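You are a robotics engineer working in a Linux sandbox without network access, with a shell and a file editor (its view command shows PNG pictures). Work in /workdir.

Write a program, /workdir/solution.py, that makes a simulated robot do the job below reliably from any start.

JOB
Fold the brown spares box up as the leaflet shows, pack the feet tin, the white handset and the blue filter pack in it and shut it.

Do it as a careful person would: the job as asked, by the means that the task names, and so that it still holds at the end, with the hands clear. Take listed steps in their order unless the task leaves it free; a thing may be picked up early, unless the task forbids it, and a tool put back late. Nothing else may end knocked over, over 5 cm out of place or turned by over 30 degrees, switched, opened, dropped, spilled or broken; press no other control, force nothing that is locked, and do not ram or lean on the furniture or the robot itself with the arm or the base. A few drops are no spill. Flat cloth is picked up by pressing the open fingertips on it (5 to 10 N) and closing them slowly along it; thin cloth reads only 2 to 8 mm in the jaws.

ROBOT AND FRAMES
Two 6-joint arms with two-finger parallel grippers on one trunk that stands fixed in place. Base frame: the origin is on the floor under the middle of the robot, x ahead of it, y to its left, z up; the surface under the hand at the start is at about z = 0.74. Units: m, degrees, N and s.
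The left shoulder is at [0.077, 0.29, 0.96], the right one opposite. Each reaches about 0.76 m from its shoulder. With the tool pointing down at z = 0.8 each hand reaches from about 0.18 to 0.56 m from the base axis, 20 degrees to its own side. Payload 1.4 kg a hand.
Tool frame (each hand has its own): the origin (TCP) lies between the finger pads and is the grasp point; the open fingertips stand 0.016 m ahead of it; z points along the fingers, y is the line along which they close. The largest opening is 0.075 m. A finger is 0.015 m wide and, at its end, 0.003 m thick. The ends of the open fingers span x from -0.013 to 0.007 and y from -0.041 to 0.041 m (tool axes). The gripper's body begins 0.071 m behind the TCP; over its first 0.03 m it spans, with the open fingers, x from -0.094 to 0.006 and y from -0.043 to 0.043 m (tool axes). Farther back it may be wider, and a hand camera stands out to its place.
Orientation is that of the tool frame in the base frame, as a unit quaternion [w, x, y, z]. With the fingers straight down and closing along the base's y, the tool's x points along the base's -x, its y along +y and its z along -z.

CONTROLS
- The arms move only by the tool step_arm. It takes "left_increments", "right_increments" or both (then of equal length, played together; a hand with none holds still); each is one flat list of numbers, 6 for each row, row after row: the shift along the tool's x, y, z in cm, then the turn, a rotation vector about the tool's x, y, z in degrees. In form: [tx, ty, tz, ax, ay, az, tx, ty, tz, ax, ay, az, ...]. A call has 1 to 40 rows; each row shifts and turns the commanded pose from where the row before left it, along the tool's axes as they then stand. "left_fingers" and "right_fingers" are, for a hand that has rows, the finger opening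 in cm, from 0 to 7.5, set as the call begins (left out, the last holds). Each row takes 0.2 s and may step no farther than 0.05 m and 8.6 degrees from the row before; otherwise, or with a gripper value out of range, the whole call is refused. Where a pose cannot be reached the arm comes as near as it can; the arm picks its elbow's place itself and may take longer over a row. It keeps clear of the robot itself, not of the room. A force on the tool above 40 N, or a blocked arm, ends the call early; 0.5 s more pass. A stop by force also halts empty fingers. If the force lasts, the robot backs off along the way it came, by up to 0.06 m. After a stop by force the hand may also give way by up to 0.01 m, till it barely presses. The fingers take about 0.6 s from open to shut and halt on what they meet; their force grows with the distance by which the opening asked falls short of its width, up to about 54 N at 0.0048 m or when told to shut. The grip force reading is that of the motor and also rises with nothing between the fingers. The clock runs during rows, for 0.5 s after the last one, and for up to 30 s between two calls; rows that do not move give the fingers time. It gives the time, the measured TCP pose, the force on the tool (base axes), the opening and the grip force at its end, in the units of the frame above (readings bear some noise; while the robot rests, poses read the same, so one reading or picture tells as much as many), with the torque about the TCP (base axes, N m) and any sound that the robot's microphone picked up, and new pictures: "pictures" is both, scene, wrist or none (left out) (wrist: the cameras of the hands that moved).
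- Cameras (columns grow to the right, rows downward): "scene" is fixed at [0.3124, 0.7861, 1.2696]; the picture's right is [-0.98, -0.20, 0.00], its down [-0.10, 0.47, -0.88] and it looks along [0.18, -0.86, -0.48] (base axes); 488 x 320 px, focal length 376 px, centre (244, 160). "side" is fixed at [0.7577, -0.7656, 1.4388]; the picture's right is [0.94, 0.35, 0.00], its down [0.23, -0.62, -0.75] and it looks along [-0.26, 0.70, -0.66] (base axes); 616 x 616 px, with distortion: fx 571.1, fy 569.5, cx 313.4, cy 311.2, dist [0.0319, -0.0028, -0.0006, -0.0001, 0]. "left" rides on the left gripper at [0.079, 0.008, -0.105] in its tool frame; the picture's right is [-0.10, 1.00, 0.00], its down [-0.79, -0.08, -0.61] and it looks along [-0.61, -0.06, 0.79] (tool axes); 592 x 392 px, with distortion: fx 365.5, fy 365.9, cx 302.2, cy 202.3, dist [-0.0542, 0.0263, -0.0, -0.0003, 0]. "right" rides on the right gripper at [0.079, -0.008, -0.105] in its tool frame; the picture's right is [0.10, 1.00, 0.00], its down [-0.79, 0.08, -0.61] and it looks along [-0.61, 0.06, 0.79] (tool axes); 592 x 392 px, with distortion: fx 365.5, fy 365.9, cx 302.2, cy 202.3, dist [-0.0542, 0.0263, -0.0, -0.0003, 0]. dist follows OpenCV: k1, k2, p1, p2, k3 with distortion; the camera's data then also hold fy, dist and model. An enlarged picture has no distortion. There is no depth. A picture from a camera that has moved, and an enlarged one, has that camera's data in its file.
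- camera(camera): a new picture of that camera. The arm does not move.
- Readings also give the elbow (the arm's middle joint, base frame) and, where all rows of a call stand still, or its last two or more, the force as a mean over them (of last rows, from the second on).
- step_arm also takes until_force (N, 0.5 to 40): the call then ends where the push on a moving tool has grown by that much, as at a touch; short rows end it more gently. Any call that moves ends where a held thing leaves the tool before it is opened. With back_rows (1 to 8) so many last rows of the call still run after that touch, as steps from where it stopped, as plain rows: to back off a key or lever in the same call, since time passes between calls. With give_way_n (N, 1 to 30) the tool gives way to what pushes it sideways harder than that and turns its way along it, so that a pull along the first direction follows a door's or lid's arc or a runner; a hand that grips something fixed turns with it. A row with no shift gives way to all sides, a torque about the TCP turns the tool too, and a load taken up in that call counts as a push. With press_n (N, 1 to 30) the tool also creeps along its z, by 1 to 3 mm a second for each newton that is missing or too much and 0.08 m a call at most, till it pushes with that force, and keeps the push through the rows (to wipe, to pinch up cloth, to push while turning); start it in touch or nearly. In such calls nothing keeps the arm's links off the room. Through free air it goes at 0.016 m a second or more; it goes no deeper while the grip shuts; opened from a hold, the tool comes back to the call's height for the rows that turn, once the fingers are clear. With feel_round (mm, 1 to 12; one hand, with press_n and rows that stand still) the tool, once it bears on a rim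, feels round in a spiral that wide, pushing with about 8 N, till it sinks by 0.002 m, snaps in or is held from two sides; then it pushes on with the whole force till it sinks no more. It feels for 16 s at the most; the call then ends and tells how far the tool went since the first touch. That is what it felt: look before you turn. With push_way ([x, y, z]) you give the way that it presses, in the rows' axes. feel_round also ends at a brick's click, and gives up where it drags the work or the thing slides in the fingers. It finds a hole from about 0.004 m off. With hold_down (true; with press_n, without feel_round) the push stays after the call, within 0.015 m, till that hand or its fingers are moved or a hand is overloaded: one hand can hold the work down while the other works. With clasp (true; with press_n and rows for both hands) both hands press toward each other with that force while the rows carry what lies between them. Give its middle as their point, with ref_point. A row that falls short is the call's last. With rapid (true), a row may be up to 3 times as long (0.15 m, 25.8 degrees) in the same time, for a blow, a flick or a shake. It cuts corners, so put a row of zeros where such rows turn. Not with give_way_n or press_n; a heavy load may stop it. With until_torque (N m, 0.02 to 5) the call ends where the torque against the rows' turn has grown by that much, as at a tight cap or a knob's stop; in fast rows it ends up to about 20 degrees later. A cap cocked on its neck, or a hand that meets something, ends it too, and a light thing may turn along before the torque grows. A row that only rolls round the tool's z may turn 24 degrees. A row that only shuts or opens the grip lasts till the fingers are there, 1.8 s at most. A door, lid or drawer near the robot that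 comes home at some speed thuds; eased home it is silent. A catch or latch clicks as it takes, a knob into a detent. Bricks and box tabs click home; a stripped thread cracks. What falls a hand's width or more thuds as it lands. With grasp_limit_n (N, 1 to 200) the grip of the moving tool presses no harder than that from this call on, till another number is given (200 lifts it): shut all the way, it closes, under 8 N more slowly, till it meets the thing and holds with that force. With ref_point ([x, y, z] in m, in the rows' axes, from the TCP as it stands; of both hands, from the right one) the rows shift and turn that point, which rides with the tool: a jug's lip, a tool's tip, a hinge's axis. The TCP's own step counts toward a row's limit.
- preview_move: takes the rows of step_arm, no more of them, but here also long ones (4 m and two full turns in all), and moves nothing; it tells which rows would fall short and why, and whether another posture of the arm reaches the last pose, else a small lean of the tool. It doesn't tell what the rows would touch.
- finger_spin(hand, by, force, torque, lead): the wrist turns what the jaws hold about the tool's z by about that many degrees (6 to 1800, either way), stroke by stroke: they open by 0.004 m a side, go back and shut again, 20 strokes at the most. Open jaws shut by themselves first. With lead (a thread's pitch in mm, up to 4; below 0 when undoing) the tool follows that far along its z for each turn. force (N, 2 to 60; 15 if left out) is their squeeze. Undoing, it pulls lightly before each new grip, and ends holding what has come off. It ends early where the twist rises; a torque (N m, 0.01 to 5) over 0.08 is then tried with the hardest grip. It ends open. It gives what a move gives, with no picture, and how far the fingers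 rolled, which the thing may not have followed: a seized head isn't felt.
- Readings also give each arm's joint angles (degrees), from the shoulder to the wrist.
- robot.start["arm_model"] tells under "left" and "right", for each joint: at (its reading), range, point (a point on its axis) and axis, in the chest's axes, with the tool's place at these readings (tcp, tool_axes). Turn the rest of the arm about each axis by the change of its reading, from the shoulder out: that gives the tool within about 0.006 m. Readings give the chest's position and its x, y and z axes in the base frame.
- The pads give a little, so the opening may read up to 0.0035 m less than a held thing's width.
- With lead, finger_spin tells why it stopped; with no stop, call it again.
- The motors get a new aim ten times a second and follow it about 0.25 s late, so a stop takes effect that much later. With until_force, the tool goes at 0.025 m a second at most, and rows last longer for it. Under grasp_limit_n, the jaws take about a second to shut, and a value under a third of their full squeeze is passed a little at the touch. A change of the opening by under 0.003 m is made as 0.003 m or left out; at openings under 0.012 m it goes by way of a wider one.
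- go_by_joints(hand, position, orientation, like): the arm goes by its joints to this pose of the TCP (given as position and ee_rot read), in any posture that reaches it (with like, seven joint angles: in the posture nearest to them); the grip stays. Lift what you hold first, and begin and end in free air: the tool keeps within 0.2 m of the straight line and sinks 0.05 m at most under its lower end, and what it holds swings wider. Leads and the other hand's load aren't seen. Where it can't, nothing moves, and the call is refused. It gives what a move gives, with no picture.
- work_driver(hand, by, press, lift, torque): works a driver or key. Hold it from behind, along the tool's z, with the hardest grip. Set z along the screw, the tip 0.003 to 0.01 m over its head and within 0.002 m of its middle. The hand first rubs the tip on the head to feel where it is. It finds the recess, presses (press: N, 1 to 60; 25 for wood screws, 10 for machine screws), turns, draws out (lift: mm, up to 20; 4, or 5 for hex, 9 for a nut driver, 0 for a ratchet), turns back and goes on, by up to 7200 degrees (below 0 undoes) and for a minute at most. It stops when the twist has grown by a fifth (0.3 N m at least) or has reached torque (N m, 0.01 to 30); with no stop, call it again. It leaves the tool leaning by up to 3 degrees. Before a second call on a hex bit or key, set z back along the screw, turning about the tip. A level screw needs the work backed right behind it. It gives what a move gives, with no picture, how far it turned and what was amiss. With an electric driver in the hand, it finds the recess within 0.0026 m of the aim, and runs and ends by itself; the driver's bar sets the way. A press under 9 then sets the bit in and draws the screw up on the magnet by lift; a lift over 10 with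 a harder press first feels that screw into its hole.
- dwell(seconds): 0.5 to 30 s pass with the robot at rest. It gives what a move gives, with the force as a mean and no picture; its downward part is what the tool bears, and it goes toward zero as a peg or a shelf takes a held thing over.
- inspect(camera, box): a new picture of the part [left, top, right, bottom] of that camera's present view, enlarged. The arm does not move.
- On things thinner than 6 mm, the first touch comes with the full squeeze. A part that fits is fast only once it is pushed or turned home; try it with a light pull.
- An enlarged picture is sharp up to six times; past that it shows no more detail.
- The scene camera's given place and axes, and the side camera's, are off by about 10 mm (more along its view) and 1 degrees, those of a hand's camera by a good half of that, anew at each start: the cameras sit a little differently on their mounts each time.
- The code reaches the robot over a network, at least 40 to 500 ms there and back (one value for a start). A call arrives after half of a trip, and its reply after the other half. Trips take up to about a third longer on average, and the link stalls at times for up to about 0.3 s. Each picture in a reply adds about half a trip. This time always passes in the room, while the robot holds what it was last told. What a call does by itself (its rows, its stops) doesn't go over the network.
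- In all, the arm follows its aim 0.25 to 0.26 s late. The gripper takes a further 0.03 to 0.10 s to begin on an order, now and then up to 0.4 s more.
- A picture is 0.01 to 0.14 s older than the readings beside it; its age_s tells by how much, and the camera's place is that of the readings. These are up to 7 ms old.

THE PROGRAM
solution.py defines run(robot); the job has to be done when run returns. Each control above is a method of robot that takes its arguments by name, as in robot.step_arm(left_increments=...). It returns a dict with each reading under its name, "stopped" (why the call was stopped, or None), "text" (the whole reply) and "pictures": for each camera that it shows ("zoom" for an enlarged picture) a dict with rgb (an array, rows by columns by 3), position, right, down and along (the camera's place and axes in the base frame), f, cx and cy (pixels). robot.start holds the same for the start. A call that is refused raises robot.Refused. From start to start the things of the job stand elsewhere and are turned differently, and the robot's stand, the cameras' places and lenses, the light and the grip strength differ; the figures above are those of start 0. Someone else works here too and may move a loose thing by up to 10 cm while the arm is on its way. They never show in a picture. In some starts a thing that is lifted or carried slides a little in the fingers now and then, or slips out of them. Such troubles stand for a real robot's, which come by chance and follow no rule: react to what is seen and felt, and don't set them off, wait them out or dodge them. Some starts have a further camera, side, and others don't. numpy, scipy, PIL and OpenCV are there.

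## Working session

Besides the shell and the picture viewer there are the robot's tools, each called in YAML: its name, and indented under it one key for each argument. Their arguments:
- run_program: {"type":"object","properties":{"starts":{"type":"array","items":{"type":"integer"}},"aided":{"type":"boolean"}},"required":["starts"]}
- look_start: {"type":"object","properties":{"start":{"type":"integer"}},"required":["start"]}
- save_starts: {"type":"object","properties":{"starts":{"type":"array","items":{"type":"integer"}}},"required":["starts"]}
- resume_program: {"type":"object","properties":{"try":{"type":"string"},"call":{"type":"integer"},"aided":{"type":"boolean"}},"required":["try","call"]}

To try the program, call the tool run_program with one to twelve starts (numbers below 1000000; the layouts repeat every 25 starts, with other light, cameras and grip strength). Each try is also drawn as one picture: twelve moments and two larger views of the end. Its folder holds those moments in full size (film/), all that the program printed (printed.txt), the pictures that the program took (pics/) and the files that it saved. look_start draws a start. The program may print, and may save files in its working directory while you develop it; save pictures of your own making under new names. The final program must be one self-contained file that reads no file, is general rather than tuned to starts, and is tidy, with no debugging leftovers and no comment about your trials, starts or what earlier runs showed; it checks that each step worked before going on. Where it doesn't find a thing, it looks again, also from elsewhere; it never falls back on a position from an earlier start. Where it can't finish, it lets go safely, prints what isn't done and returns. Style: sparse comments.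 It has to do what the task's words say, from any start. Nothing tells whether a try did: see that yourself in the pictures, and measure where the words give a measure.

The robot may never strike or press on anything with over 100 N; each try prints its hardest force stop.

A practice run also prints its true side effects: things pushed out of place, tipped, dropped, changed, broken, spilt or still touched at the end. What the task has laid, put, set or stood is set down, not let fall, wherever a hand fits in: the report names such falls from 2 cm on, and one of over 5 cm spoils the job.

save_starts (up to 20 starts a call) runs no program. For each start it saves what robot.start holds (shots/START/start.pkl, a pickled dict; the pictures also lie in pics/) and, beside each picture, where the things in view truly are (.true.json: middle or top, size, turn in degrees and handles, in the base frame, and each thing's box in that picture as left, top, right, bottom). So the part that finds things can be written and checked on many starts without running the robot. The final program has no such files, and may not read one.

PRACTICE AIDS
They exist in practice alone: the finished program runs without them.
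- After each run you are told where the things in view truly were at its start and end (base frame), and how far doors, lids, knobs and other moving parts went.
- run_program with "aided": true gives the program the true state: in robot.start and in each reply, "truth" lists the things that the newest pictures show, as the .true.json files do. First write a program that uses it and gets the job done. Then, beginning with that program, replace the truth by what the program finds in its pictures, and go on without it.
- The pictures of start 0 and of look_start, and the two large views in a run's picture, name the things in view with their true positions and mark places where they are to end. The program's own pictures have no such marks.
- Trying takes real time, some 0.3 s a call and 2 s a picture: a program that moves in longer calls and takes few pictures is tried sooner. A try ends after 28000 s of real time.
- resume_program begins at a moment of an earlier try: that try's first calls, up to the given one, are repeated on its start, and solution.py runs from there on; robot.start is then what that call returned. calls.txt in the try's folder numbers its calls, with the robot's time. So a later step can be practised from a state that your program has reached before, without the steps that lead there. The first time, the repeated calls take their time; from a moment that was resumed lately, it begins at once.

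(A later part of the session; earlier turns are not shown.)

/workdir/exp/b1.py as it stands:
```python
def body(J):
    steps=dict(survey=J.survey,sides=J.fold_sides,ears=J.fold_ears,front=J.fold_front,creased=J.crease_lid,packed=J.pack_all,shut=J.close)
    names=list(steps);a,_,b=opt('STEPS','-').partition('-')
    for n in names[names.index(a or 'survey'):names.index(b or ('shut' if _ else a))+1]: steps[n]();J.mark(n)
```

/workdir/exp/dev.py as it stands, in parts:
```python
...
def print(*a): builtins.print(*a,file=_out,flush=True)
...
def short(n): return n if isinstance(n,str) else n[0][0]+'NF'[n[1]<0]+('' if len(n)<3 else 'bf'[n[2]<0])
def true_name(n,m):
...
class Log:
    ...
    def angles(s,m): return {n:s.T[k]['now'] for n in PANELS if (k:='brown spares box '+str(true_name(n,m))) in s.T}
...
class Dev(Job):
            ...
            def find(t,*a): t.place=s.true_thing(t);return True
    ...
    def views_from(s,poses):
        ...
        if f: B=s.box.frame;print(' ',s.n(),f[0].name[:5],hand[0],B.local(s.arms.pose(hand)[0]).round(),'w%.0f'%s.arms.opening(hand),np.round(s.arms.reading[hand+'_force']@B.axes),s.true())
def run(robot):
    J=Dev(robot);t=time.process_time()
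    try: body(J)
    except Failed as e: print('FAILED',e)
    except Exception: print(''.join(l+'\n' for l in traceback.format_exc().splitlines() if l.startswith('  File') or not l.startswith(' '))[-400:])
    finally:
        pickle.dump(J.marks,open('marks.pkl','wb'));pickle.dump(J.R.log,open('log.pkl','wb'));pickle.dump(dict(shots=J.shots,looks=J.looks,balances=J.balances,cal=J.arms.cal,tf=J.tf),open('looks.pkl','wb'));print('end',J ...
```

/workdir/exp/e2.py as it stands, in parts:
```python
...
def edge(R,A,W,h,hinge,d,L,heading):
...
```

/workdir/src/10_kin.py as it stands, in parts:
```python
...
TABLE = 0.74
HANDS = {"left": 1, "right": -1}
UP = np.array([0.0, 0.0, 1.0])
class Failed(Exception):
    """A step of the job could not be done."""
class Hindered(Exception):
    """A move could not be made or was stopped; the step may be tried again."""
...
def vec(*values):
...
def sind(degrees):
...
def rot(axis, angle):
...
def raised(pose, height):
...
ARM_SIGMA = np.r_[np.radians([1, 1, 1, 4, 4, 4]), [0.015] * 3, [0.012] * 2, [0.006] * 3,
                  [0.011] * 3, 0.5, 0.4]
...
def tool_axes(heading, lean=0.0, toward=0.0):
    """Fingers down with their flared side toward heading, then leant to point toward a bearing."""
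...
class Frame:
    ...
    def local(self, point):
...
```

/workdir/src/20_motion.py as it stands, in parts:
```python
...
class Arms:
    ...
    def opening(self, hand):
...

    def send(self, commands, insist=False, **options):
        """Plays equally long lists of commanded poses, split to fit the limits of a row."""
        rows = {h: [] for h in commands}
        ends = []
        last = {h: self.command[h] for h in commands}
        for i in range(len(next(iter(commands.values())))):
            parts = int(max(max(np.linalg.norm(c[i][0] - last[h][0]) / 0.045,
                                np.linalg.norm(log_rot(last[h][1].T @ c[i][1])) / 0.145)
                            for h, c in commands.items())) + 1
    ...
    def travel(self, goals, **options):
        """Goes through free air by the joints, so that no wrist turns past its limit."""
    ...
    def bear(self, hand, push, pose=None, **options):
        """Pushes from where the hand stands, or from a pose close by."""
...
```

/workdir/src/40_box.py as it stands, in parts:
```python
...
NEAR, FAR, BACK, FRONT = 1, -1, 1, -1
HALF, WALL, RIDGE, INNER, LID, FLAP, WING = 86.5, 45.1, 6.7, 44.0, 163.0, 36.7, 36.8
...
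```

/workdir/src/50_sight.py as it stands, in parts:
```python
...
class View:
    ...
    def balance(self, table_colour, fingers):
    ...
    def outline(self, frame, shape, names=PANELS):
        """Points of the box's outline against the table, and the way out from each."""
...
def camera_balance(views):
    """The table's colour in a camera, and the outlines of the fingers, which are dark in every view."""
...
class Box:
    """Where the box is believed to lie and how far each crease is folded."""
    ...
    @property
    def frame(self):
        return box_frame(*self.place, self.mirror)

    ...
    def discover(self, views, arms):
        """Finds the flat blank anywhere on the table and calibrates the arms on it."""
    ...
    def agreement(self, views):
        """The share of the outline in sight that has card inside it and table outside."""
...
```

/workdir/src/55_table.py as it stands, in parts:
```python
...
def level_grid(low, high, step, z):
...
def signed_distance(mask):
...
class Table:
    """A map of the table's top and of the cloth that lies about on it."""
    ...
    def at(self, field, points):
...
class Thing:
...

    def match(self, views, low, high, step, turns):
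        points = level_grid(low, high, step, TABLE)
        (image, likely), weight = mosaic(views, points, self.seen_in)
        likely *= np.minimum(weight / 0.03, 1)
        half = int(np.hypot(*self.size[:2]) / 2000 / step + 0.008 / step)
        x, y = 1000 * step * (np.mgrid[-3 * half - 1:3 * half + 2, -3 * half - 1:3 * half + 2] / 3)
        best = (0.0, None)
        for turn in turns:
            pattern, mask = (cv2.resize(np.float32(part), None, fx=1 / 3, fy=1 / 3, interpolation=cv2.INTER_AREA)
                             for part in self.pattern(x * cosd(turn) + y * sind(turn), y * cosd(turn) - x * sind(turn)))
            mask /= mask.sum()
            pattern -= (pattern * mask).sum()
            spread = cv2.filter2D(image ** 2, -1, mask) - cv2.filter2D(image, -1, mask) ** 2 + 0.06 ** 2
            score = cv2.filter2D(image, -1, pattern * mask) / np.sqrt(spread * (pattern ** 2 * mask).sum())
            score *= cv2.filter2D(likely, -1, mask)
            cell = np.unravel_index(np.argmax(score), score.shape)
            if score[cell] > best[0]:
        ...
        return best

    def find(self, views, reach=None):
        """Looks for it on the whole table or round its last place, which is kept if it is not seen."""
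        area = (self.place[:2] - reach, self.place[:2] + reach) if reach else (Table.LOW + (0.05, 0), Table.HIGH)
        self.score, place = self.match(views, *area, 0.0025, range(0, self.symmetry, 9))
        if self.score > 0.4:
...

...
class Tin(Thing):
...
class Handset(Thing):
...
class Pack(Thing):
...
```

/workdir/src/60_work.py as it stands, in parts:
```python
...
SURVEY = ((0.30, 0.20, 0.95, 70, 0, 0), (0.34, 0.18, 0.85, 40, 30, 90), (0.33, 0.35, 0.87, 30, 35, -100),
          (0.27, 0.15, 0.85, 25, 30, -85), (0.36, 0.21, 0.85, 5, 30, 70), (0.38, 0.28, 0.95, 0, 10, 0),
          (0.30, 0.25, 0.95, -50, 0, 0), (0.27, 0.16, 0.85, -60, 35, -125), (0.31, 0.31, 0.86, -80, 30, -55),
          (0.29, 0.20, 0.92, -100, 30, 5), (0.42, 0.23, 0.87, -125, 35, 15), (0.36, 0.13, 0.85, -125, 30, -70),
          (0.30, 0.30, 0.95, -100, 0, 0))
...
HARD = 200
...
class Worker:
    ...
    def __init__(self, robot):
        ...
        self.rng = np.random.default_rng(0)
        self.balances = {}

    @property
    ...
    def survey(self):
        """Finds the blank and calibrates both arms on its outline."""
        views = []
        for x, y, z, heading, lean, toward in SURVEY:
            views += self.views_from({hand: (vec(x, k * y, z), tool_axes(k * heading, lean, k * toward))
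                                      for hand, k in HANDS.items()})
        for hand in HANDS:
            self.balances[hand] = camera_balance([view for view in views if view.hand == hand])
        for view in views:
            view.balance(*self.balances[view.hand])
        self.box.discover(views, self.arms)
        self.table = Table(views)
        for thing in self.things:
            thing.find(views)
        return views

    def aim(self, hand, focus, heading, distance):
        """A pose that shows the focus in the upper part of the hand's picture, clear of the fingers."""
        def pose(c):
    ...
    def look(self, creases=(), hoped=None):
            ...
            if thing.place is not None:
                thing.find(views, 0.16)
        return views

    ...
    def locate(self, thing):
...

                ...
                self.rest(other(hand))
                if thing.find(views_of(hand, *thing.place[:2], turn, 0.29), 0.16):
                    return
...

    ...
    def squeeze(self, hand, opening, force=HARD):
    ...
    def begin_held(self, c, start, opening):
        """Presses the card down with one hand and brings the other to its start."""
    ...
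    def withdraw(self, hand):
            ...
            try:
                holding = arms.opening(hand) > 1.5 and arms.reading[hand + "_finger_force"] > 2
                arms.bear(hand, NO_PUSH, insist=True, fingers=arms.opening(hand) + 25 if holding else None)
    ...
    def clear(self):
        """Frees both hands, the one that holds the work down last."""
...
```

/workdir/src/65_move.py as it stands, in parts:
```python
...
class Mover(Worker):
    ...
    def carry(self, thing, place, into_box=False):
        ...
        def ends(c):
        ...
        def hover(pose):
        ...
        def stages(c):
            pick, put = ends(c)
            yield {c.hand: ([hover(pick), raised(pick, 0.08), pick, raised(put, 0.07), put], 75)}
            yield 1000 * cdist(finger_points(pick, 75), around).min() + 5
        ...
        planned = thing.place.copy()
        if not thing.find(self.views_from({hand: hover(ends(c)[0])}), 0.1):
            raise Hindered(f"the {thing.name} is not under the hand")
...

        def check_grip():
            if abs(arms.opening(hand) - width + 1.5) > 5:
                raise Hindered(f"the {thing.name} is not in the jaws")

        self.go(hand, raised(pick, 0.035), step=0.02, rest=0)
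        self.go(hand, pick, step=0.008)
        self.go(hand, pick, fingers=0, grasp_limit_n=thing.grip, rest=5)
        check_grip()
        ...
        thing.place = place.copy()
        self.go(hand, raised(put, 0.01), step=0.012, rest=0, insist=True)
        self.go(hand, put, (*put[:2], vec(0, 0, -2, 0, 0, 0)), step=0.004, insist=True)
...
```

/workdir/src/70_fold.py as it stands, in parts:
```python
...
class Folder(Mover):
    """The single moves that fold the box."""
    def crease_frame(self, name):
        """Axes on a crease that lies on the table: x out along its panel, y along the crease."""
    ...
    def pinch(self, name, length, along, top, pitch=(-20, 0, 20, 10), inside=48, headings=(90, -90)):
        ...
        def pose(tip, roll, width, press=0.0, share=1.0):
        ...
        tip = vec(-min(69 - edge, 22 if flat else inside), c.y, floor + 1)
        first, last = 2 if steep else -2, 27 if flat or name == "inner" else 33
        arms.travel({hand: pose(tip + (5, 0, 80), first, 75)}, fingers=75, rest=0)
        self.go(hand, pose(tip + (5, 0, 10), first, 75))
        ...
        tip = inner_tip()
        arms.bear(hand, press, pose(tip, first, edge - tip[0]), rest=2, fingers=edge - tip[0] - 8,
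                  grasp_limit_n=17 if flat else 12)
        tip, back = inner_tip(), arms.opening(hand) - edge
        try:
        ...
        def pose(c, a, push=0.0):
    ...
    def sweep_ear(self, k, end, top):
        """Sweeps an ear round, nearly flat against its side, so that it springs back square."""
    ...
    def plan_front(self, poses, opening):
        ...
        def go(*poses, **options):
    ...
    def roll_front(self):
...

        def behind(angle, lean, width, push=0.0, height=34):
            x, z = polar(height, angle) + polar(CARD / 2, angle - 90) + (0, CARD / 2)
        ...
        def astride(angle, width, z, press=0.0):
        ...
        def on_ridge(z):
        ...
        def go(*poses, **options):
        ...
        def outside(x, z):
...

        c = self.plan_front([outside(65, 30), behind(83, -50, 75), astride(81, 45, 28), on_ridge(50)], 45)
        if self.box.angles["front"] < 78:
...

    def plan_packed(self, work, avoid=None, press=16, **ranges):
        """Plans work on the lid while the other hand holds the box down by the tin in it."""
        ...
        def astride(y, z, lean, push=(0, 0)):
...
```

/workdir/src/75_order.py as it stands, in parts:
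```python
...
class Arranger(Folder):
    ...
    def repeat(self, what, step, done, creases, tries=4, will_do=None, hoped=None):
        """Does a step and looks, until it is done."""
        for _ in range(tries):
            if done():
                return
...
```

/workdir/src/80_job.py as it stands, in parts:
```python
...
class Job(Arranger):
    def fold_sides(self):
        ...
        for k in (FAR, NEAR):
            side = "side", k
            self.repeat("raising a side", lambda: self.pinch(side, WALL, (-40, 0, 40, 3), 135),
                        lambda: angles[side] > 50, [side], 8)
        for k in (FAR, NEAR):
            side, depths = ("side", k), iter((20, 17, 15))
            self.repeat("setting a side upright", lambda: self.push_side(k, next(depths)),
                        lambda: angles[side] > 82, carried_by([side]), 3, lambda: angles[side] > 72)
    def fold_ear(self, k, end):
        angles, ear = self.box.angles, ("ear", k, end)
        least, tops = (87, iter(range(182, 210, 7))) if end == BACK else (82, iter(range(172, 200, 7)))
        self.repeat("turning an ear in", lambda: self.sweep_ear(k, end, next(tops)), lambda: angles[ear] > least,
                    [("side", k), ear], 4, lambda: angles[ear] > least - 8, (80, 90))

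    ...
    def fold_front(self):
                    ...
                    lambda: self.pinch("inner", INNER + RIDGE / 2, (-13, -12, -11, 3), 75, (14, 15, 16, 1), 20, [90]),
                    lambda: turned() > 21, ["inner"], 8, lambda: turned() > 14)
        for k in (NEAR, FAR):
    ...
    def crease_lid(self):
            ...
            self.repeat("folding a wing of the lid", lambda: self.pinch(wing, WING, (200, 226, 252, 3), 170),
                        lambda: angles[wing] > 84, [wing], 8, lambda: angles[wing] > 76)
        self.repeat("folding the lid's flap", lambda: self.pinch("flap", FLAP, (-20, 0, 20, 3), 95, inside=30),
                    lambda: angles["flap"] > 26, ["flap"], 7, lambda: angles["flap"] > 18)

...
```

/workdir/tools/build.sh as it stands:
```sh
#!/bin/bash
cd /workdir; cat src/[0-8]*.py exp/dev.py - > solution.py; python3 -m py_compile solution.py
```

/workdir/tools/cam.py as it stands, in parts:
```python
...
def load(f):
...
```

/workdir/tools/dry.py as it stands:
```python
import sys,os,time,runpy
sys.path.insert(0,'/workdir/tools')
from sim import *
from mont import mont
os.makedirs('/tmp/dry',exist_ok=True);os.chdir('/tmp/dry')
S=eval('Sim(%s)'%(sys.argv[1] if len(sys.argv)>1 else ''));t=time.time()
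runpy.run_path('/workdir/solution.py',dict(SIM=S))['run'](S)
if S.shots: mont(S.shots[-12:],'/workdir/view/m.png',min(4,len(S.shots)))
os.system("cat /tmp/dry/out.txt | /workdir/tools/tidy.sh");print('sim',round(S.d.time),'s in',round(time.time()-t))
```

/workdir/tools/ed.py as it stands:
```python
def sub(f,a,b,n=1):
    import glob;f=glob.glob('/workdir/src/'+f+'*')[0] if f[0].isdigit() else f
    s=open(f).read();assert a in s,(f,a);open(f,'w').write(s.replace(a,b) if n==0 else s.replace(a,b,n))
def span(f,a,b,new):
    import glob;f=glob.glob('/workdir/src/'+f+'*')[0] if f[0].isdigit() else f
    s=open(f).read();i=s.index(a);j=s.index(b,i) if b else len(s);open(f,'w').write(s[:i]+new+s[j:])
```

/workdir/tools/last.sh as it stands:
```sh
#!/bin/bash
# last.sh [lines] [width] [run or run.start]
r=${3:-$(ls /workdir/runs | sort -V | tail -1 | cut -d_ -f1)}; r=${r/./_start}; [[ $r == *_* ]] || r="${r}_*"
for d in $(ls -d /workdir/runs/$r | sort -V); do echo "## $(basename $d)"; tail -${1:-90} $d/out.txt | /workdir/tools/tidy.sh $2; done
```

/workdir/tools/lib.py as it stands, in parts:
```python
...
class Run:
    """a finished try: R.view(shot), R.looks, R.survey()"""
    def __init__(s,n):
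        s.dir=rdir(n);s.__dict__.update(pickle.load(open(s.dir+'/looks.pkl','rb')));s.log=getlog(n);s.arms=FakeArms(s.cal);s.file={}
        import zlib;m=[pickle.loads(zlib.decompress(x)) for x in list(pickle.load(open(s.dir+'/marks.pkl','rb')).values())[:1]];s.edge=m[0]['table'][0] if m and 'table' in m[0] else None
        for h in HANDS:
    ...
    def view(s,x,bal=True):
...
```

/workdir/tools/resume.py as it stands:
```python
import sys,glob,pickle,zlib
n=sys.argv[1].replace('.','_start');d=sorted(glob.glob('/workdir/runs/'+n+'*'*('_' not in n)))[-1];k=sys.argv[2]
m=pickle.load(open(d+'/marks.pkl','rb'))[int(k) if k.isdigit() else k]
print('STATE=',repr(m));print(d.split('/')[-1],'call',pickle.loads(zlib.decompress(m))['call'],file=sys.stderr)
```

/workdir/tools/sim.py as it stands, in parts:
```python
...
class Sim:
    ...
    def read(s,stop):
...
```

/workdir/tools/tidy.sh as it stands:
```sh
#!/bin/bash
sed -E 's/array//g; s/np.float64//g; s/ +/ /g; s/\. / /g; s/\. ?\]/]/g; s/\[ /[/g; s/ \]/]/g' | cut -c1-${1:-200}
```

resume_program:
  try: "054_start5"
  call: 699
  aided: true

```text
start 5: the program ran to its end; ended at 1053 s after 96 calls; force stops 0; side effects: none; picture: runs/055_start5/film.png
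truly, at the start (base frame, m): brown spares box middle [0.375, -0.078, 0.741], turned -9.0 degrees; feet tin middle [0.53, 0.306, 0.752], turned -3.0 degrees; brown spares box inside top [0.376, -0.076, 0.743], turned -9.0 degrees; white handset middle [0.319, 0.347, 0.748], turned -96.0 degrees; blue filter pack middle [0.645, -0.396, 0.75], turned 90.0 degrees; brown spares box left lid wing middle [0.313, 0.152, 0.741], turned to 0.0 degrees (shut 90.0, open 0.0); brown spares box left side middle [0.268, -0.06, 0.741], turned to 0.0 degrees (shut 90.0, open 0.0); brown spares box left back ear middle [0.286, 0.047, 0.741], turned to 0.0 degrees (shut 90.0, open 0.0); brown spares box left front ear middle [0.249, -0.17, 0.741], turned to -0.0 degrees (shut 90.0, open 0.0); brown spares box front wall middle [0.357, -0.185, 0.741], turned to -0.0 degrees (shut 90.0, open 0.0); brown spares box lid middle [0.41, 0.133, 0.741], turned to -0.0 degrees (shut 90.0, open 0.0); brown spares box wall top middle [0.353, -0.211, 0.741], turned to 0.0 degrees (shut 90.0, open 0.0); brown spares box back wall middle [0.393, 0.03, 0.741], turned to -0.0 degrees (shut 90.0, open 0.0); brown spares box inner wall middle [0.349, -0.236, 0.741], turned to 0.0 degrees (shut 90.0, open 0.0); brown spares box lid flap middle [0.427, 0.231, 0.741], turned to 0.0 degrees (shut 90.0, open 0.0); brown spares box right side middle [0.483, -0.096, 0.741], turned to 0.0 degrees (shut 90.0, open 0.0)
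truly, at the end (base frame, m): brown spares box middle [0.378, -0.121, 0.742], turned -2.0 degrees; feet tin middle [0.53, 0.306, 0.752], turned -3.0 degrees; brown spares box inside top [0.378, -0.119, 0.743], turned -2.0 degrees; white handset middle [0.319, 0.347, 0.748], turned -96.0 degrees; blue filter pack middle [0.645, -0.396, 0.75], turned 90.0 degrees; brown spares box lid flap middle [0.391, 0.192, 0.742], turned to 0.0 degrees (shut 90.0, open 0.0); brown spares box wall top middle [0.374, -0.204, 0.787], turned to 78.8 degrees (shut 90.0, open 0.0); folded orange t-shirt middle [0.384, -0.455, 0.771], turned -89.0 degrees; brown spares box front wall middle [0.374, -0.207, 0.764], turned to 89.5 degrees (shut 90.0, open 0.0); brown spares box left front ear middle [0.316, -0.202, 0.764], turned to 89.6 degrees (shut 90.0, open 0.0); folded orange t-shirt middle [0.382, -0.453, 0.75], turned -91.0 degrees; brown spares box inner wall middle [0.374, -0.2, 0.766], turned to 100.1 degrees (shut 90.0, open 0.0); brown spares box left lid wing middle [0.288, 0.1, 0.742], turned to 0.1 degrees (shut 90.0, open 0.0); brown spares box lid middle [0.387, 0.092, 0.741], turned to 0.0 degrees (shut 90.0, open 0.0); brown spares box right front ear middle [0.431, -0.207, 0.763], turned to 89.6 degrees (shut 90.0, open 0.0); brown spares box right lid wing middle [0.486, 0.091, 0.742], turned to 0.1 degrees (shut 90.0, open 0.0)
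truly, parts that move: brown spares box left lid wing turns from 90 (shut) to 0 (open) degrees: 0 at the start, 0 to 0.1 on the way, 0.1 at the end; brown spares box left side turns from 90 (shut) to 0 (open) degrees: 0 at the start, 0 to 153.6 on the way, 89.6 at the end; brown spares box left back ear turns from 90 (shut) to 0 (open) degrees: 0 at the start, -45.1 to 172 on the way, 90.3 at the end; brown spares box left front ear turns from 90 (shut) to 0 (open) degrees: -0 at the start, -44.7 to 172 on the way, 89.6 at the end; brown spares box front wall turns from 90 (shut) to 0 (open) degrees: -0 at the start, -0.1 to 90.3 on the way, 89.5 at the end; brown spares box lid turns from 90 (shut) to 0 (open) degrees: -0 at the start, -0 to 0.1 on the way, 0 at the end; brown spares box wall top turns from 90 (shut) to 0 (open) degrees: 0 at the start, 0 to 86.1 on the way, 78.8 at the end; brown spares box back wall turns from 90 (shut) to 0 (open) degrees: -0 at the start, -0 to 0.1 on the way, -0 at the end
```

```bash
cd /workdir; export OMP_NUM_THREADS=1; tools/last.sh; python3 tools/calls.py 055 709 790 "front wall" "wall top" "inner wall" | cut -c1-100 | head -40
```

```text
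## 055_start5
 heard click, click
699 roll_front > at=387,-118,87.5 front=90 ridge=99 inner=89 sN=89 eNf=88 eNb=92 sF=93 eFf=88 eFb=89 !ridge=79 !inner=100 tin=541,309,-3 hand=329,351,-6 pack=660,-395,2!655,-392,-180 
== rolled 795
end 795 cpu 4 at=387,-117,87.7 front=90 ridge=79 inner=100 sN=90 eNf=90 eNb=90 sF=91 eFf=90 eFb=89
709 r 14.8,-129.1,129.1 ln0,49 w75.0(75) g0 F-1,0,1 22 45 17 
711 r 16.3,-126.7,59.7 ln0,50 w75.0 g0 F-0,0,1 22 45 17 
713 r 15.1,-95.9,32.5 ln0,50 w75.0 g0 F-3,-2,-1 22 45 17 
715 r 15.3,-68.2,61.1 ln0,50 w75.0 g0 F-1,-5,-3 80 45 17 
717 r 16.0,-75.1,58.7 ln0,50 w63.8(62) g0 F2,-1,0 76 45 17 
719 r 15.1,-81.1,54.4 ln0,49 w53.8(50) g14 F3,-3,1 70 47 23 
721 r 14.7,-81.7,48.7 ln-0,39 w51.1(45) g16 F-2,-6,2 64 59 30 
723 r 14.7,-75.7,33.8 ln0,-1 w46.9 g14 F1,-1,10 75 61 61 
725 r 13.9,-76.8,24.9 ln-0,-0 w40.2(35) g14 F1,1,10 81 30 101 
727 r 14.3,-77.7,9.4 ln-0,-0 w27.3(25) g3 F0,1,1 87 54 101 
729 r 14.0,-82.3,8.2 ln-0,-1 w16.5(16) g1 F-1,2,-2 89 67 103 
731 r 14.0,-84.8,8.2 ln-0,-1 w8.4(0) g57 F0,1,1 90 69 111 
733 r 14.0,-84.8,8.2 ln-0,-1 w8.4(0) g57 F-0,2,1 90 69 111 
735 r 14.1,-85.0,8.2 ln-0,-1 w9.1(0) g10 F-0,2,1 90 69 111 
737 r 14.1,-85.8,1.1 ln-0,-1 w9.4 g5 F-0,1,18 90 77 104 
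739 r 14.0,-85.9,1.0 ln-0,-1 w8.4(0) g57 F0,2,18 90 77 104 
741 r 14.2,-87.9,0.8 ln0,-1 w13.4(13) g0 F-1,1,19 90 77 104 
743 r 14.3,-86.1,0.7 ln0,-0 w8.4(0) g57 F-1,2,19 90 77 104 
745 r 14.6,-87.5,0.7 ln0,-1 w13.4(13) g0 F0,0,19 90 77 104 
747 r 13.4,-85.6,14.6 ln-0,0 w13.4 g0 F0,-0,0 90 76 103 
749 r 13.3,-85.5,14.8 ln-0,0 w8.5(0) g57 F1,-0,-1 90 76 104 
751 r 13.2,-85.5,14.8 ln-0,0 w8.5(0) g57 F1,1,-0 90 76 104 
753 r 13.1,-85.7,14.8 ln-0,0 w9.2(0) g10 F0,0,-0 90 76 104 
755 r 12.9,-86.2,1.2 ln-0,-0 w9.4 g11 F-0,1,15 90 79 101 
757 r 12.9,-86.0,0.9 ln-0,-0 w8.4(0) g57 F0,0,19 90 79 101 
759 r 13.0,-88.1,1.0 ln-0,-0 w13.4(13) g1 F-0,0,19 90 79 101 
761 r 13.1,-85.6,0.7 ln-0,0 w8.5(0) g57 F-1,1,18 90 79 102 
763 r 13.1,-87.3,0.9 ln-0,-0 w12.6(13) g0 F-1,1,19 90 79 101 
765 r 12.6,-85.9,15.2 ln-0,-0 w12.5 g0 F0,-0,-2 90 78 101 
767 r 12.7,-86.0,15.4 ln-0,0 w8.5(0) g57 F-0,-0,-1 90 78 103 
769 r 12.6,-86.0,15.4 ln-0,0 w8.5(0) g58 F1,0,-0 90 78 103 
771 r 12.6,-85.8,15.4 ln-0,0 w9.2(0) g10 F0,-1,0 90 78 103 
773 r 12.0,-86.5,0.7 ln-1,-0 w9.2 g10 F-2,2,18 90 81 100 click, click
775 r 12.2,-86.3,0.7 ln-1,-0 w8.5(0) g57 F-1,0,19 90 80 100 
777 r 12.3,-88.2,0.9 ln-1,-1 w13.4(13) g0 F-1,-0,19 90 80 100 
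779 r 12.1,-86.6,1.0 ln-1,-0 w8.5(0) g57 F1,-0,17 90 80 100 
781 r 12.1,-87.7,0.8 ln-1,-0 w12.5(13) g0 F-1,0,18 90 80 100 
783 r 10.7,-93.8,7.3 ln-0,-2 w50.5(50) g0 F-0,-1,-3 90 79 100 
785 r 7.9,-92.5,64.4 ln-1,-2 w50.5 g0 F-1,-1,-1 90 79 100 
786 r 9.1,-94.5,64.5 ln-1,-2 w50.5 g0 F1,0,1 90 79 100 
```

```bash
cd /workdir; export OMP_NUM_THREADS=1
cat > tools/pinches.py <<'E'
exec(open('/workdir/tools/lib.py').read())
# pinches.py run.. : the closing call and the roll of each flat pinch
exec(''.join(l for l in open('/workdir/exp/dev.py').read().split('class Log')[0].splitlines(1) if not l.startswith(('_out','def print'))))
for rn in sys.argv[1:]:
  R=Run(rn);n0=R.shots[0]['n']-R.shots[0]['i'];A=R.arms;prev=n0
  for l in R.looks:
    a,b=prev-n0,l['n']-n0;prev=l['n'];I=[i for i in range(a,b) if R.log[i][0]=='step_arm' and 16<R.log[i][1].get('grasp_limit_n',0)<30]
    if len(l['creases'])!=1 or not I: continue
    name=l['creases'][0];W=Folder.__new__(Folder);W.box=Box();W.box.mirror=l['mirror'];W.box.place=l['before'][0];F=W.crease_frame(name);A.cal=l['cal'];i=I[0];h=[h for h in HANDS if h+'_increments' in R.log[i][1]][0];o=[]
    for j in [i-2]+I[-1:]+[I[-1]+2]:
        r=A.reading=R.log[j][2];A.way[h]=np.zeros(6);p,M=A.pose(h);c=M[:,1]*np.sign(M[:,1]@F.axes[:,0]);w=A.opening(h);T={t['name'][17:]:t for t in r.get('truth',[])}
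        i_,o_=F.local(p-c*w/2000),F.local(p+c*w/2000)
        o.append('%.0f,%.1f|%.0f,%.1f g%.0f F%.0f a%.0f'%(i_[0],i_[2],o_[0],o_[2],r[h+'_finger_force'],r[h+'_force'][2],T.get(true_name(name,l['mirror']),{}).get('now',-1)))
    print(rn,i+n0,short(name),h[0],'  '.join(o),'>%.0f'%l['after'][1][name])
E
python3 tools/pinches.py 054.0 054.5 054.14
```

```text
054.0 102 sF l -24,-1.6|51,-5.0 g0 F19 a0  -25,-2.3|42,-5.8 g14 F20 a0  -24,-2.2|28,24.2 g8 F22 a44 >14
054.0 184 sN l -19,1.2|56,-0.9 g0 F16 a0  -18,1.2|46,-1.9 g13 F18 a0  -19,1.0|31,26.8 g0 F24 a0 >2
054.0 210 sN l -17,1.1|57,-1.2 g0 F16 a0  -18,1.4|45,-2.0 g14 F16 a0  -19,0.9|30,26.1 g0 F24 a2 >4
054.0 236 sN l -17,0.8|58,-1.5 g0 F18 a2  -17,1.0|46,-2.3 g0 F16 a2  -14,0.9|34,26.3 g8 F23 a40 >18
054.0 595 inner l -22,1.2|53,-1.0 g0 F22 a-0  -19,1.7|47,-0.5 g13 F22 a-0  -19,1.4|34,28.8 g9 F27 a25 >5
054.0 621 inner l -22,1.8|53,-0.6 g0 F22 a7  -19,1.8|47,-0.4 g6 F22 a7  -18,1.7|32,28.1 g8 F28 a37 >15
054.5 52 sF r -26,-0.1|49,-3.0 g0 F20 a0  -26,-1.3|43,-4.2 g14 F21 a0  -28,-0.9|24,25.3 g0 F26 a5 >4
054.5 78 sF r -26,-0.5|48,-3.7 g0 F20 a5  -26,-1.1|43,-4.2 g12 F21 a5  -25,-0.7|27,26.1 g5 F22 a44 >17
054.5 158 sN r -19,1.2|56,-1.1 g0 F18 a0  -16,1.0|48,-1.5 g5 F18 a0  -14,0.7|34,25.8 g0 F25 a17 >16
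054.5 513 inner r -22,2.5|52,0.1 g0 F18 a-0  -19,2.0|47,0.1 g12 F20 a-0  -17,2.5|34,28.8 g8 F24 a23 >8
054.5 539 inner r -23,2.5|52,0.0 g0 F18 a5  -20,1.9|46,-0.1 g10 F20 a5  -18,2.6|32,28.8 g8 F26 a32 >15
054.5 775 wF l -24,-0.5|51,-2.9 g0 F21 a0  -25,-0.9|35,-3.9 g6 F22 a0  -25,-0.7|20,22.4 g8 F25 a47 >17
054.5 903 wN l -17,1.7|58,-0.9 g0 F18 a0  -15,1.5|42,-1.0 g6 F18 a0  -13,0.7|30,23.1 g8 F25 a44 >16
054.5 1037 flap l -18,0.6|56,-1.7 g0 F20 a0  -17,0.4|52,-1.7 g16 F19 a0  -18,0.6|31,25.5 g0 F26 a13 >27
054.14 52 sF l -26,-1.2|49,-4.5 g0 F20 a0  -26,-2.0|42,-5.2 g15 F20 a0  -27,-1.5|24,23.7 g0 F25 a11 >10
054.14 152 sN l -21,0.8|54,-1.5 g0 F17 a0  -19,0.8|45,-1.8 g16 F18 a0  -19,0.0|32,27.7 g4 F23 a45 >19
054.14 438 inner l -28,2.2|47,-0.2 g0 F16 a-0  -23,1.9|44,-0.2 g10 F18 a-0  -21,1.5|31,28.9 g7 F26 a23 >9
054.14 464 inner l -26,2.0|49,-0.4 g0 F18 a6  -21,1.7|44,-0.4 g11 F19 a6  -19,1.7|30,27.8 g2 F26 a32 >16
054.14 756 wF r -23,-2.4|52,-5.8 g0 F18 a0  -21,-3.1|39,-6.0 g6 F21 a0  -24,-4.0|21,17.5 g0 F25 a0 >-2
054.14 782 wF r -24,-3.1|50,-6.2 g0 F19 a0  -24,-3.5|37,-6.5 g6 F21 a0  -26,-3.8|18,17.8 g0 F24 a0 >-2
054.14 808 wF r -22,-3.4|52,-6.3 g0 F19 a0  -21,-2.9|39,-5.8 g5 F20 a0  -24,-3.8|22,18.2 g0 F24 a0 >-2
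054.14 834 wF r -23,-3.4|51,-6.9 g0 F21 a0  -22,-3.7|34,-6.6 g16 F22 a0  -25,-4.1|16,15.3 g0 F26 a0 >-2
054.14 860 wF r -24,-2.6|51,-5.9 g0 F20 a0  -23,-3.9|36,-6.9 g3 F21 a0  -27,-4.7|17,17.0 g0 F26 a0 >-2
054.14 886 wF r -24,-3.4|51,-6.7 g0 F18 a0  -22,-3.1|37,-5.9 g5 F21 a0  -25,-4.2|18,16.3 g0 F24 a11 >9
054.14 912 wF r -25,-2.7|50,-6.1 g0 F19 a11  -23,-3.9|34,-6.7 g16 F21 a11  -24,-4.4|17,16.1 g5 F20 a57 >20
```

```bash
cd /workdir; export OMP_NUM_THREADS=1; python3 - <<'E'
exec(open('tools/ed.py').read())
span('70','''        c = self.plan_front([outside(65, 30)''','''    def plan_packed''','''        c = self.plan_front([outside(65, 30), behind(83, -60, 75), astride(81, 45, 28), on_ridge(50)], 45)
        arms.heard = ""
        if self.box.angles["front"] < 78:
            self.begin_held(c, outside(65, 100), 75)
            self.go(hand, outside(65, 30), rest=0)
            go(outside(58, 4), behind(max(self.box.angles["front"] - 15, 6), -50, 75))
            go(behind(50, -53, 75, 1), behind(70, -57, 75, 2.5), behind(83, -60, 75, 3))
            if frame.local(arms.pose(hand)[0])[2] - 37 * sind(60) > WALL - 2:
                raise Hindered("the finger rode over the wall")
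            for lean, width in ((-60, 61), (-60, 47), (-40, 45)):
                go(behind(82, lean, width, 2.5), fingers=width, grasp_limit_n=20)
            go(behind(81, -20, 45, 1, 28), astride(81, 45, 28, 6))
            for angle, width, z in ((83, 35, 22), (86, 25, 20), (88, 16, 20)):
                go(astride(angle, width, z, 8), fingers=width)
        else:
            self.begin_held(c, astride(90, 10, 110), 50)
            self.go(hand, astride(90, 10, 14), step=0.015)
        for _ in range(2):
            go(astride(90, 10, 14), fingers=0, grasp_limit_n=HARD)
            self.squeeze(hand, 0, 7)
            if not 6.5 < arms.opening(hand) < 12:
                raise Hindered("the wall has not rolled over")
            go(astride(90, 10, 4, 16))
            self.squeeze(hand, 13)
            go(astride(90, 10, 14))
            if "click" in arms.heard:
                break
        self.go(hand, astride(90, 10, 65), fingers=50, step=0.015, rest=0)
        self.go(hand, on_ridge(60), fingers=0, rest=2)
        self.go(hand, on_ridge(50), step=0.004)
        for force in (16, 21, 26):
            arms.bear(hand, -force * UP, rest=2)
            if "click" in arms.heard:
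                break

''')
sub('70','height=34)','height=36)')
sub('70','''        first, last = 2 if steep else -2, 27 if flat or name == "inner" else 33
''','''        overhang = frame.at(edge, c.y)[0] < self.table.edge - 0.006
        first = 2 if steep else -2 - flat * max(self.retries % 4, 3 * overhang)
        last, grip = 27 if flat or name == "inner" else 33, 17 + self.retries if flat else 12
''')
sub('70','''fingers=edge - tip[0] - 8,
                  grasp_limit_n=17 if flat else 12)
''','''fingers=edge - tip[0] - 9, grasp_limit_n=grip)
        for _ in range(3):
            if angle < 20 and arms.grip(hand) < 0.7 * grip:
                self.squeeze(hand, arms.opening(hand) - 6, grip)
''')
sub('20','''    def send(''','''    def grip(self, hand):
        return self.reading[hand + "_finger_force"]

    def send(''')
sub('60','arms.reading[hand + "_finger_force"] > 2','arms.grip(hand) > 2')
sub('60','''        self.balances = {}
''','''        self.balances, self.retries = {}, 0
''')
sub('75','''        for _ in range(tries):
            if done():''','''        for self.retries in range(tries):
            if done():''')
sub('80','''lambda: angles[side] > 50, [side], 8)''','''lambda: angles[side] > 50, [side], 12)''')
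sub('80','''            side, depths = ("side", k), iter((20, 17, 15))
''','''            side = "side", k
''')
sub('80','next(depths)','20 - 2.5 * self.retries')
sub('80','''        least, tops = (87, iter(range(182, 210, 7))) if end == BACK else (82, iter(range(172, 200, 7)))
        self.repeat("turning an ear in", lambda: self.sweep_ear(k, end, next(tops)), lambda: angles[ear] > least,
                    [("side", k), ear], 4, lambda: angles[ear] > least - 8, (80, 90))''','''        least, top = (87, 182) if end == BACK else (82, 172)
        self.repeat("turning an ear in", lambda: self.sweep_ear(k, end, top + 7 * (self.retries + (k == FAR))),
                    lambda: angles[ear] > least, [("side", k), ear], 4, lambda: angles[ear] > least - 8, (80, 90))''')
sub('80','[wing], 8,','[wing], 12,')
sub('80','["flap"], 7,','["flap"], 10,')
sub('80','["inner"], 8,','["inner"], 10,')
sub('55','''    def match(self, views, low, high, step, turns):''','''    def match(self, views, table, low, high, step, turns):''')
sub('55','''        likely *= np.minimum(weight / 0.03, 1)
''','''        covered = np.float32(np.minimum(weight / 0.03, 1) * (table.at(table.inland, points) > -0.012))
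''')
sub('55','''            score *= cv2.filter2D(likely, -1, mask)
''','''            score *= cv2.filter2D(likely, -1, mask) * cv2.filter2D(covered, -1, mask) ** 3
''')
sub('55','def find(self, views, reach=None):','def find(self, views, table, reach=None):')
sub('55','self.match(views, ','self.match(views, table, ',0)
sub('60','thing.find(views)','thing.find(views, self.table)',0)
sub('60','thing.find(views, 0.16)','thing.find(views, self.table, 0.16)')
sub('60','turn, 0.29), 0.16)','turn, 0.29), self.table, 0.16)')
sub('65','hover(ends(c)[0])}), 0.1)','hover(ends(c)[0])}), self.table, 0.1)')
E
cat > tools/tthings.py <<'E'
exec(open('/workdir/tools/lib.py').read())
import multiprocessing as mp,zlib
cv2.setNumThreads(1)
RS={n:Run(n) for n in sys.argv[1:]}
def table_of(R):
    m=pickle.loads(zlib.decompress(list(pickle.load(open(R.dir+'/marks.pkl','rb')).values())[0]));t=Table.__new__(Table);t.points=level_grid(t.LOW,t.HIGH,t.CELL,TABLE);t.inland=t.CELL*signed_distance(~m['table'][1]);return t
def true_at(R,i,t):
    d=[x for j in list(range(i,-1,-1))+list(range(i,len(R.log))) for x in R.log[j][2].get('truth',[]) if x['name']==t.name][0];a,b=R.tf
    return np.r_[b[:2]+rot(2,b[2]-a[2])[:2,:2]@(vec(*d['centre'][:2])-a[:2]),d['yaw']+90*(not t.round)]
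def one(a):
    R=RS[a[0]];S=a[1];V=[R.view(x) for x in S];o=[];T=table_of(R)
    for t in (Tin(),Handset(),Pack()):
        p=true_at(R,S[-1]['i'],t);t.place=p.copy();ok=t.find(V,T,.16);o.append((a[0],S[0]['n'],len(S),t.name,t.score,1000*np.hypot(*(t.place-p)[:2]),ok))
    return o
jobs=[]
for n,R in RS.items():
    jobs+=[(n,l['shots']) for l in R.looks[::2] if l['shots']];inl={(x['n'],x['hand']) for l in R.looks for x in l['shots']}
    jobs+=[(n,[x]) for x in R.shots if x['n']>30 and (x['n'],x['hand']) not in inl]
with mp.Pool(2) as p: out=sum(p.map(one,jobs),[])
for name in ('feet tin','white handset','blue filter pack'):
    for many in (1,0):
        O=[o for o in out if o[3]==name and (o[2]>1)==many];G=[o[4] for o in O if o[6] and o[5]<8]
        print(name,'looks' if many else 'single',len(O),'good',len(G),np.percentile(G,(0,10,50)).round(2) if G else '','false',[(o[0],o[1],round(float(o[4]),2),round(o[5])) for o in O if o[6] and o[5]>=8][:8])
E
time python3 tools/tthings.py 054.0 054.5 054.14
```

```text
feet tin looks 55 good 25 [0.71 0.74 0.9 ] false []
feet tin single 11 good 7 [0.89 0.9  0.92] false []
white handset looks 55 good 17 [0.65 0.7  0.82] false [('054.14', 192, 0.65, 57), ('054.14', 796, 0.67, 57), ('054.14', 848, 0.66, 57), ('054.14', 900, 0.65, 57), ('054.14', 952, 0.65, 57)]
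white handset single 11 good 4 [0.71 0.76 0.88] false []
blue filter pack looks 55 good 4 [0.81 0.82 0.84] false []
blue filter pack single 11 good 3 [0.66 0.72 0.96] false []
real	0m30.515s
user	0m53.432s
sys	0m1.290s
```

```bash
cd /workdir; export OMP_NUM_THREADS=1; python3 - <<'E'
exec(open('tools/ed.py').read())
span('55','    def find(self, views, table','    def frame(self','''    def find(self, views, table, reach=None, least=0.62):
        """Looks for it on the whole table or round its last place, which is kept if it is not seen."""
        area = (self.place[:2] - reach, self.place[:2] + reach) if reach else (table.LOW + (0.05, 0), table.HIGH)
        score, place = self.match(views, table, *area, 0.0025, range(0, self.symmetry, 9))
        if score > 0.4:
            score, place = self.match(views, table, place[:2] - 0.08, place[:2] + 0.08, 0.001,
                                      place[2] + np.arange(-7.5, 8, 1.5))
        if score > least:
            self.place = place
        return score > least

''')
sub('60','thing.find(views, self.table, 0.16)','thing.find(views, self.table, 0.16, 0.76)')
span('60','''        """Finds the blank and calibrates both arms on its outline."""''','''        self.table = Table(views)''','''        """Finds the blank and calibrates both arms on its outline."""
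        for _ in range(3):
            views = []
            for x, y, z, heading, lean, toward in SURVEY:
                views += self.views_from({hand: (vec(x, k * y, z), tool_axes(k * heading, lean, k * toward))
                                          for hand, k in HANDS.items()})
            for hand in HANDS:
                self.balances[hand] = camera_balance([view for view in views if view.hand == hand])
            for view in views:
                view.balance(*self.balances[view.hand])
            self.box.discover(views, self.arms)
            if self.box.agreement(views) > 0.93:
                break
            self.arms.cal = {hand: 0 * ARM_SIGMA for hand in HANDS}
        else:
            raise Failed("finding the flat box")
''')
sub('65','''        check_grip()
        try:
            self.go(hand, raised(pick, 0.01), raised(pick, 0.075), step=0.015)
            arms.travel({hand: raised(put, 0.065)})
''','''        check_grip()
        over_cloth = self.table.at(self.table.off_cloth, np.linspace(pick[0], put[0])).min() < 0.04
        height = 0.115 if over_cloth else 0.068
        try:
            self.go(hand, raised(pick, 0.01), raised(pick, height), step=0.015)
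            arms.travel({hand: raised(put, height)})
''')
sub('65','''        self.go(hand, raised(put, 0.01), step=0.012''','''        self.go(hand, raised(put, 0.06), raised(put, 0.01), step=0.012''')
sub('65','raised(pick, 0.08), pick,','raised(pick, 0.1), pick,')
open('src/90_run.py','w').write('''

def run(robot):
    job = Job(robot)
    steps = {"finding the box": job.survey, "folding the sides up": job.fold_sides,
             "turning the ears in": job.fold_ears, "locking the front wall": job.fold_front,
             "folding the lid's wings and flap": job.crease_lid, "packing": job.pack_all, "shutting the lid": job.close}
    try:
        for name in list(steps):
            steps[name]()
            del steps[name]
    except (Failed, Hindered, robot.Refused) as why:
        job.clear()
        print(f"Gave up: {why}. Not done: {', '.join(steps)}.")
        return
    print("The box is folded, packed and shut.")
''')
sub('exp/dev.py',"J=Dev(robot);t=time.process_time()","J=Dev(robot);t=time.process_time();t0=time.strftime('%H:%M')")
sub('exp/dev.py',"print('end',J.n(),","print('end',t0,time.strftime('%H:%M'),J.n(),")
E
(echo ""; cat exp/b1.py) | tools/build.sh; time python3 tools/dry.py "box=(.40,.10,-180),mu=(.8,.5,1)" 2>&1 | tail -30 | cut -c1-150; (python3 tools/resume.py 054.5 699; echo "STEPS='front-'"; cat exp/b1.py) | tools/build.sh
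```

```text
616 setting > sF=88 
639 crease_ridge > at=390,122,-88.9 front=36 ridge=52 inner=14 sF=86 eFf=85 tin=369,353,46 
 heard click, click
685 roll_front > front=90 ridge=91 inner=90 sN=89 eNf=90 sF=89 eFf=90 
== front 743
743 folding > at=392,122,-88.6 ridge=90 wF=13 
 [781] STOP force limit
769 folding > at=393,122,-88.3 wF=28 
799 folding > at=391,123,-89.0 wF=69 
831 folding > at=390,124,-89.0 wF=94 eFb=87 
863 folding > at=388,123,-89.6 flap=1 wN=13 
889 folding > at=387,123,-89.7 wN=32 
915 folding > at=387,123,-89.6 wN=66 
945 folding > at=387,123,-89.4 wN=93 eNb=93 
977 folding > at=387,118,-89.6 flap=13 wN=92 wF=93 
1003 folding > at=387,117,-89.5 flap=29 
== creased 1029
1033 fetch > tin=417,141,124 
 plan carry left lean=-40 tilt=6 0 0 along=4 180 room=-14
1060 fetch > hand=533,241,159 
1078 fetch > hand=387,72,-180 
 plan carry right lean=40 tilt=6 0 180 along=-5 0 room=-7
1107 fetch > pack=528,-400,-66 
1123 fetch > flap=30 pack=340,146,92 
== packed 1149
1149 raise_lid > at=385,120,-91.7 back=29 lid=-1 flap=62 eNb=92 eFb=88 
1181 shut_lid > at=385,120,-91.5 back=87 lid=92 flap=85 eNb=89 eFb=89 
== shut 1229
end 19:58 19:59 1229 cpu 97 at=385,120,-91.5 front=90 ridge=90 inner=90 back=87 lid=92 flap=85 sN=89 wN=92 eNf=90 eNb=89 sF=89 wF=93 eFf=90 eFb=89
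sim 1248 s in 97
real	1m37.584s
user	1m35.646s
sys	0m1.852s
054_start5 call 699
```

resume_program:
  try: "054_start5"
  call: 699
  aided: true

```text
start 5: the program ran to its end; ended at 1916 s after 735 calls; force stops 1, the hardest at 72 N; side effects: none; picture: runs/056_start5/film.png
truly, at the start (base frame, m): brown spares box middle [0.375, -0.078, 0.741], turned -9.0 degrees; feet tin middle [0.53, 0.306, 0.752], turned -3.0 degrees; brown spares box inside top [0.376, -0.076, 0.743], turned -9.0 degrees; white handset middle [0.319, 0.347, 0.748], turned -96.0 degrees; blue filter pack middle [0.645, -0.396, 0.75], turned 90.0 degrees; brown spares box left lid wing middle [0.313, 0.152, 0.741], turned to 0.0 degrees (shut 90.0, open 0.0); brown spares box left side middle [0.268, -0.06, 0.741], turned to 0.0 degrees (shut 90.0, open 0.0); brown spares box left back ear middle [0.286, 0.047, 0.741], turned to 0.0 degrees (shut 90.0, open 0.0); brown spares box left front ear middle [0.249, -0.17, 0.741], turned to -0.0 degrees (shut 90.0, open 0.0); brown spares box front wall middle [0.357, -0.185, 0.741], turned to -0.0 degrees (shut 90.0, open 0.0); brown spares box lid middle [0.41, 0.133, 0.741], turned to -0.0 degrees (shut 90.0, open 0.0); brown spares box wall top middle [0.353, -0.211, 0.741], turned to 0.0 degrees (shut 90.0, open 0.0); brown spares box back wall middle [0.393, 0.03, 0.741], turned to -0.0 degrees (shut 90.0, open 0.0); brown spares box inner wall middle [0.349, -0.236, 0.741], turned to 0.0 degrees (shut 90.0, open 0.0); brown spares box lid flap middle [0.427, 0.231, 0.741], turned to 0.0 degrees (shut 90.0, open 0.0); brown spares box right side middle [0.483, -0.096, 0.741], turned to 0.0 degrees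 (shut 90.0, open 0.0)
truly, at the end (base frame, m): brown spares box middle [0.383, -0.115, 0.741], turned 1.0 degrees; feet tin middle [0.409, -0.142, 0.755], turned -123.0 degrees; brown spares box inside top [0.383, -0.113, 0.743], turned 1.0 degrees; white handset middle [0.377, -0.075, 0.751], turned -89.0 degrees; blue filter pack middle [0.338, -0.145, 0.753], turned -179.0 degrees; brown spares box wall top middle [0.385, -0.198, 0.787], turned to 80.5 degrees (shut 90.0, open 0.0); folded orange t-shirt middle [0.384, -0.455, 0.771], turned -89.0 degrees; brown spares box left front ear middle [0.327, -0.199, 0.764], turned to 89.6 degrees (shut 90.0, open 0.0); folded orange t-shirt middle [0.382, -0.453, 0.75], turned -91.0 degrees; brown spares box front wall middle [0.385, -0.202, 0.764], turned to 89.4 degrees (shut 90.0, open 0.0); brown spares box lid flap middle [0.384, -0.19, 0.769], turned to 86.9 degrees (shut 90.0, open 0.0); brown spares box inner wall middle [0.385, -0.194, 0.765], turned to 98.5 degrees (shut 90.0, open 0.0); brown spares box right front ear middle [0.442, -0.197, 0.763], turned to 89.6 degrees (shut 90.0, open 0.0); brown spares box lid middle [0.383, -0.108, 0.787], turned to 92.5 degrees (shut 90.0, open 0.0); brown spares box left lid wing middle [0.3, -0.112, 0.77], turned to 87.6 degrees (shut 90.0, open 0.0); brown spares box left side middle [0.296, -0.117, 0.764], turned to 89.9 degrees (shut 90.0, open 0.0)
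truly, parts that move: brown spares box left lid wing turns from 90 (shut) to 0 (open) degrees: 0 at the start, 0 to 157.5 on the way, 87.6 at the end; brown spares box left side turns from 90 (shut) to 0 (open) degrees: 0 at the start, 0 to 90 on the way, 89.9 at the end; brown spares box left back ear turns from 90 (shut) to 0 (open) degrees: 0 at the start, 0 to 90.3 on the way, 89.4 at the end; brown spares box left front ear turns from 90 (shut) to 0 (open) degrees: -0 at the start, -0 to 91.1 on the way, 89.6 at the end; brown spares box front wall turns from 90 (shut) to 0 (open) degrees: -0 at the start, -0 to 90.1 on the way, 89.4 at the end; brown spares box lid turns from 90 (shut) to 0 (open) degrees: -0 at the start, -0.6 to 92.5 on the way, 92.5 at the end; brown spares box wall top turns from 90 (shut) to 0 (open) degrees: 0 at the start, 0 to 97.8 on the way, 80.5 at the end; brown spares box back wall turns from 90 (shut) to 0 (open) degrees: -0 at the start, -1.5 to 90.6 on the way, 87.1 at the end
```

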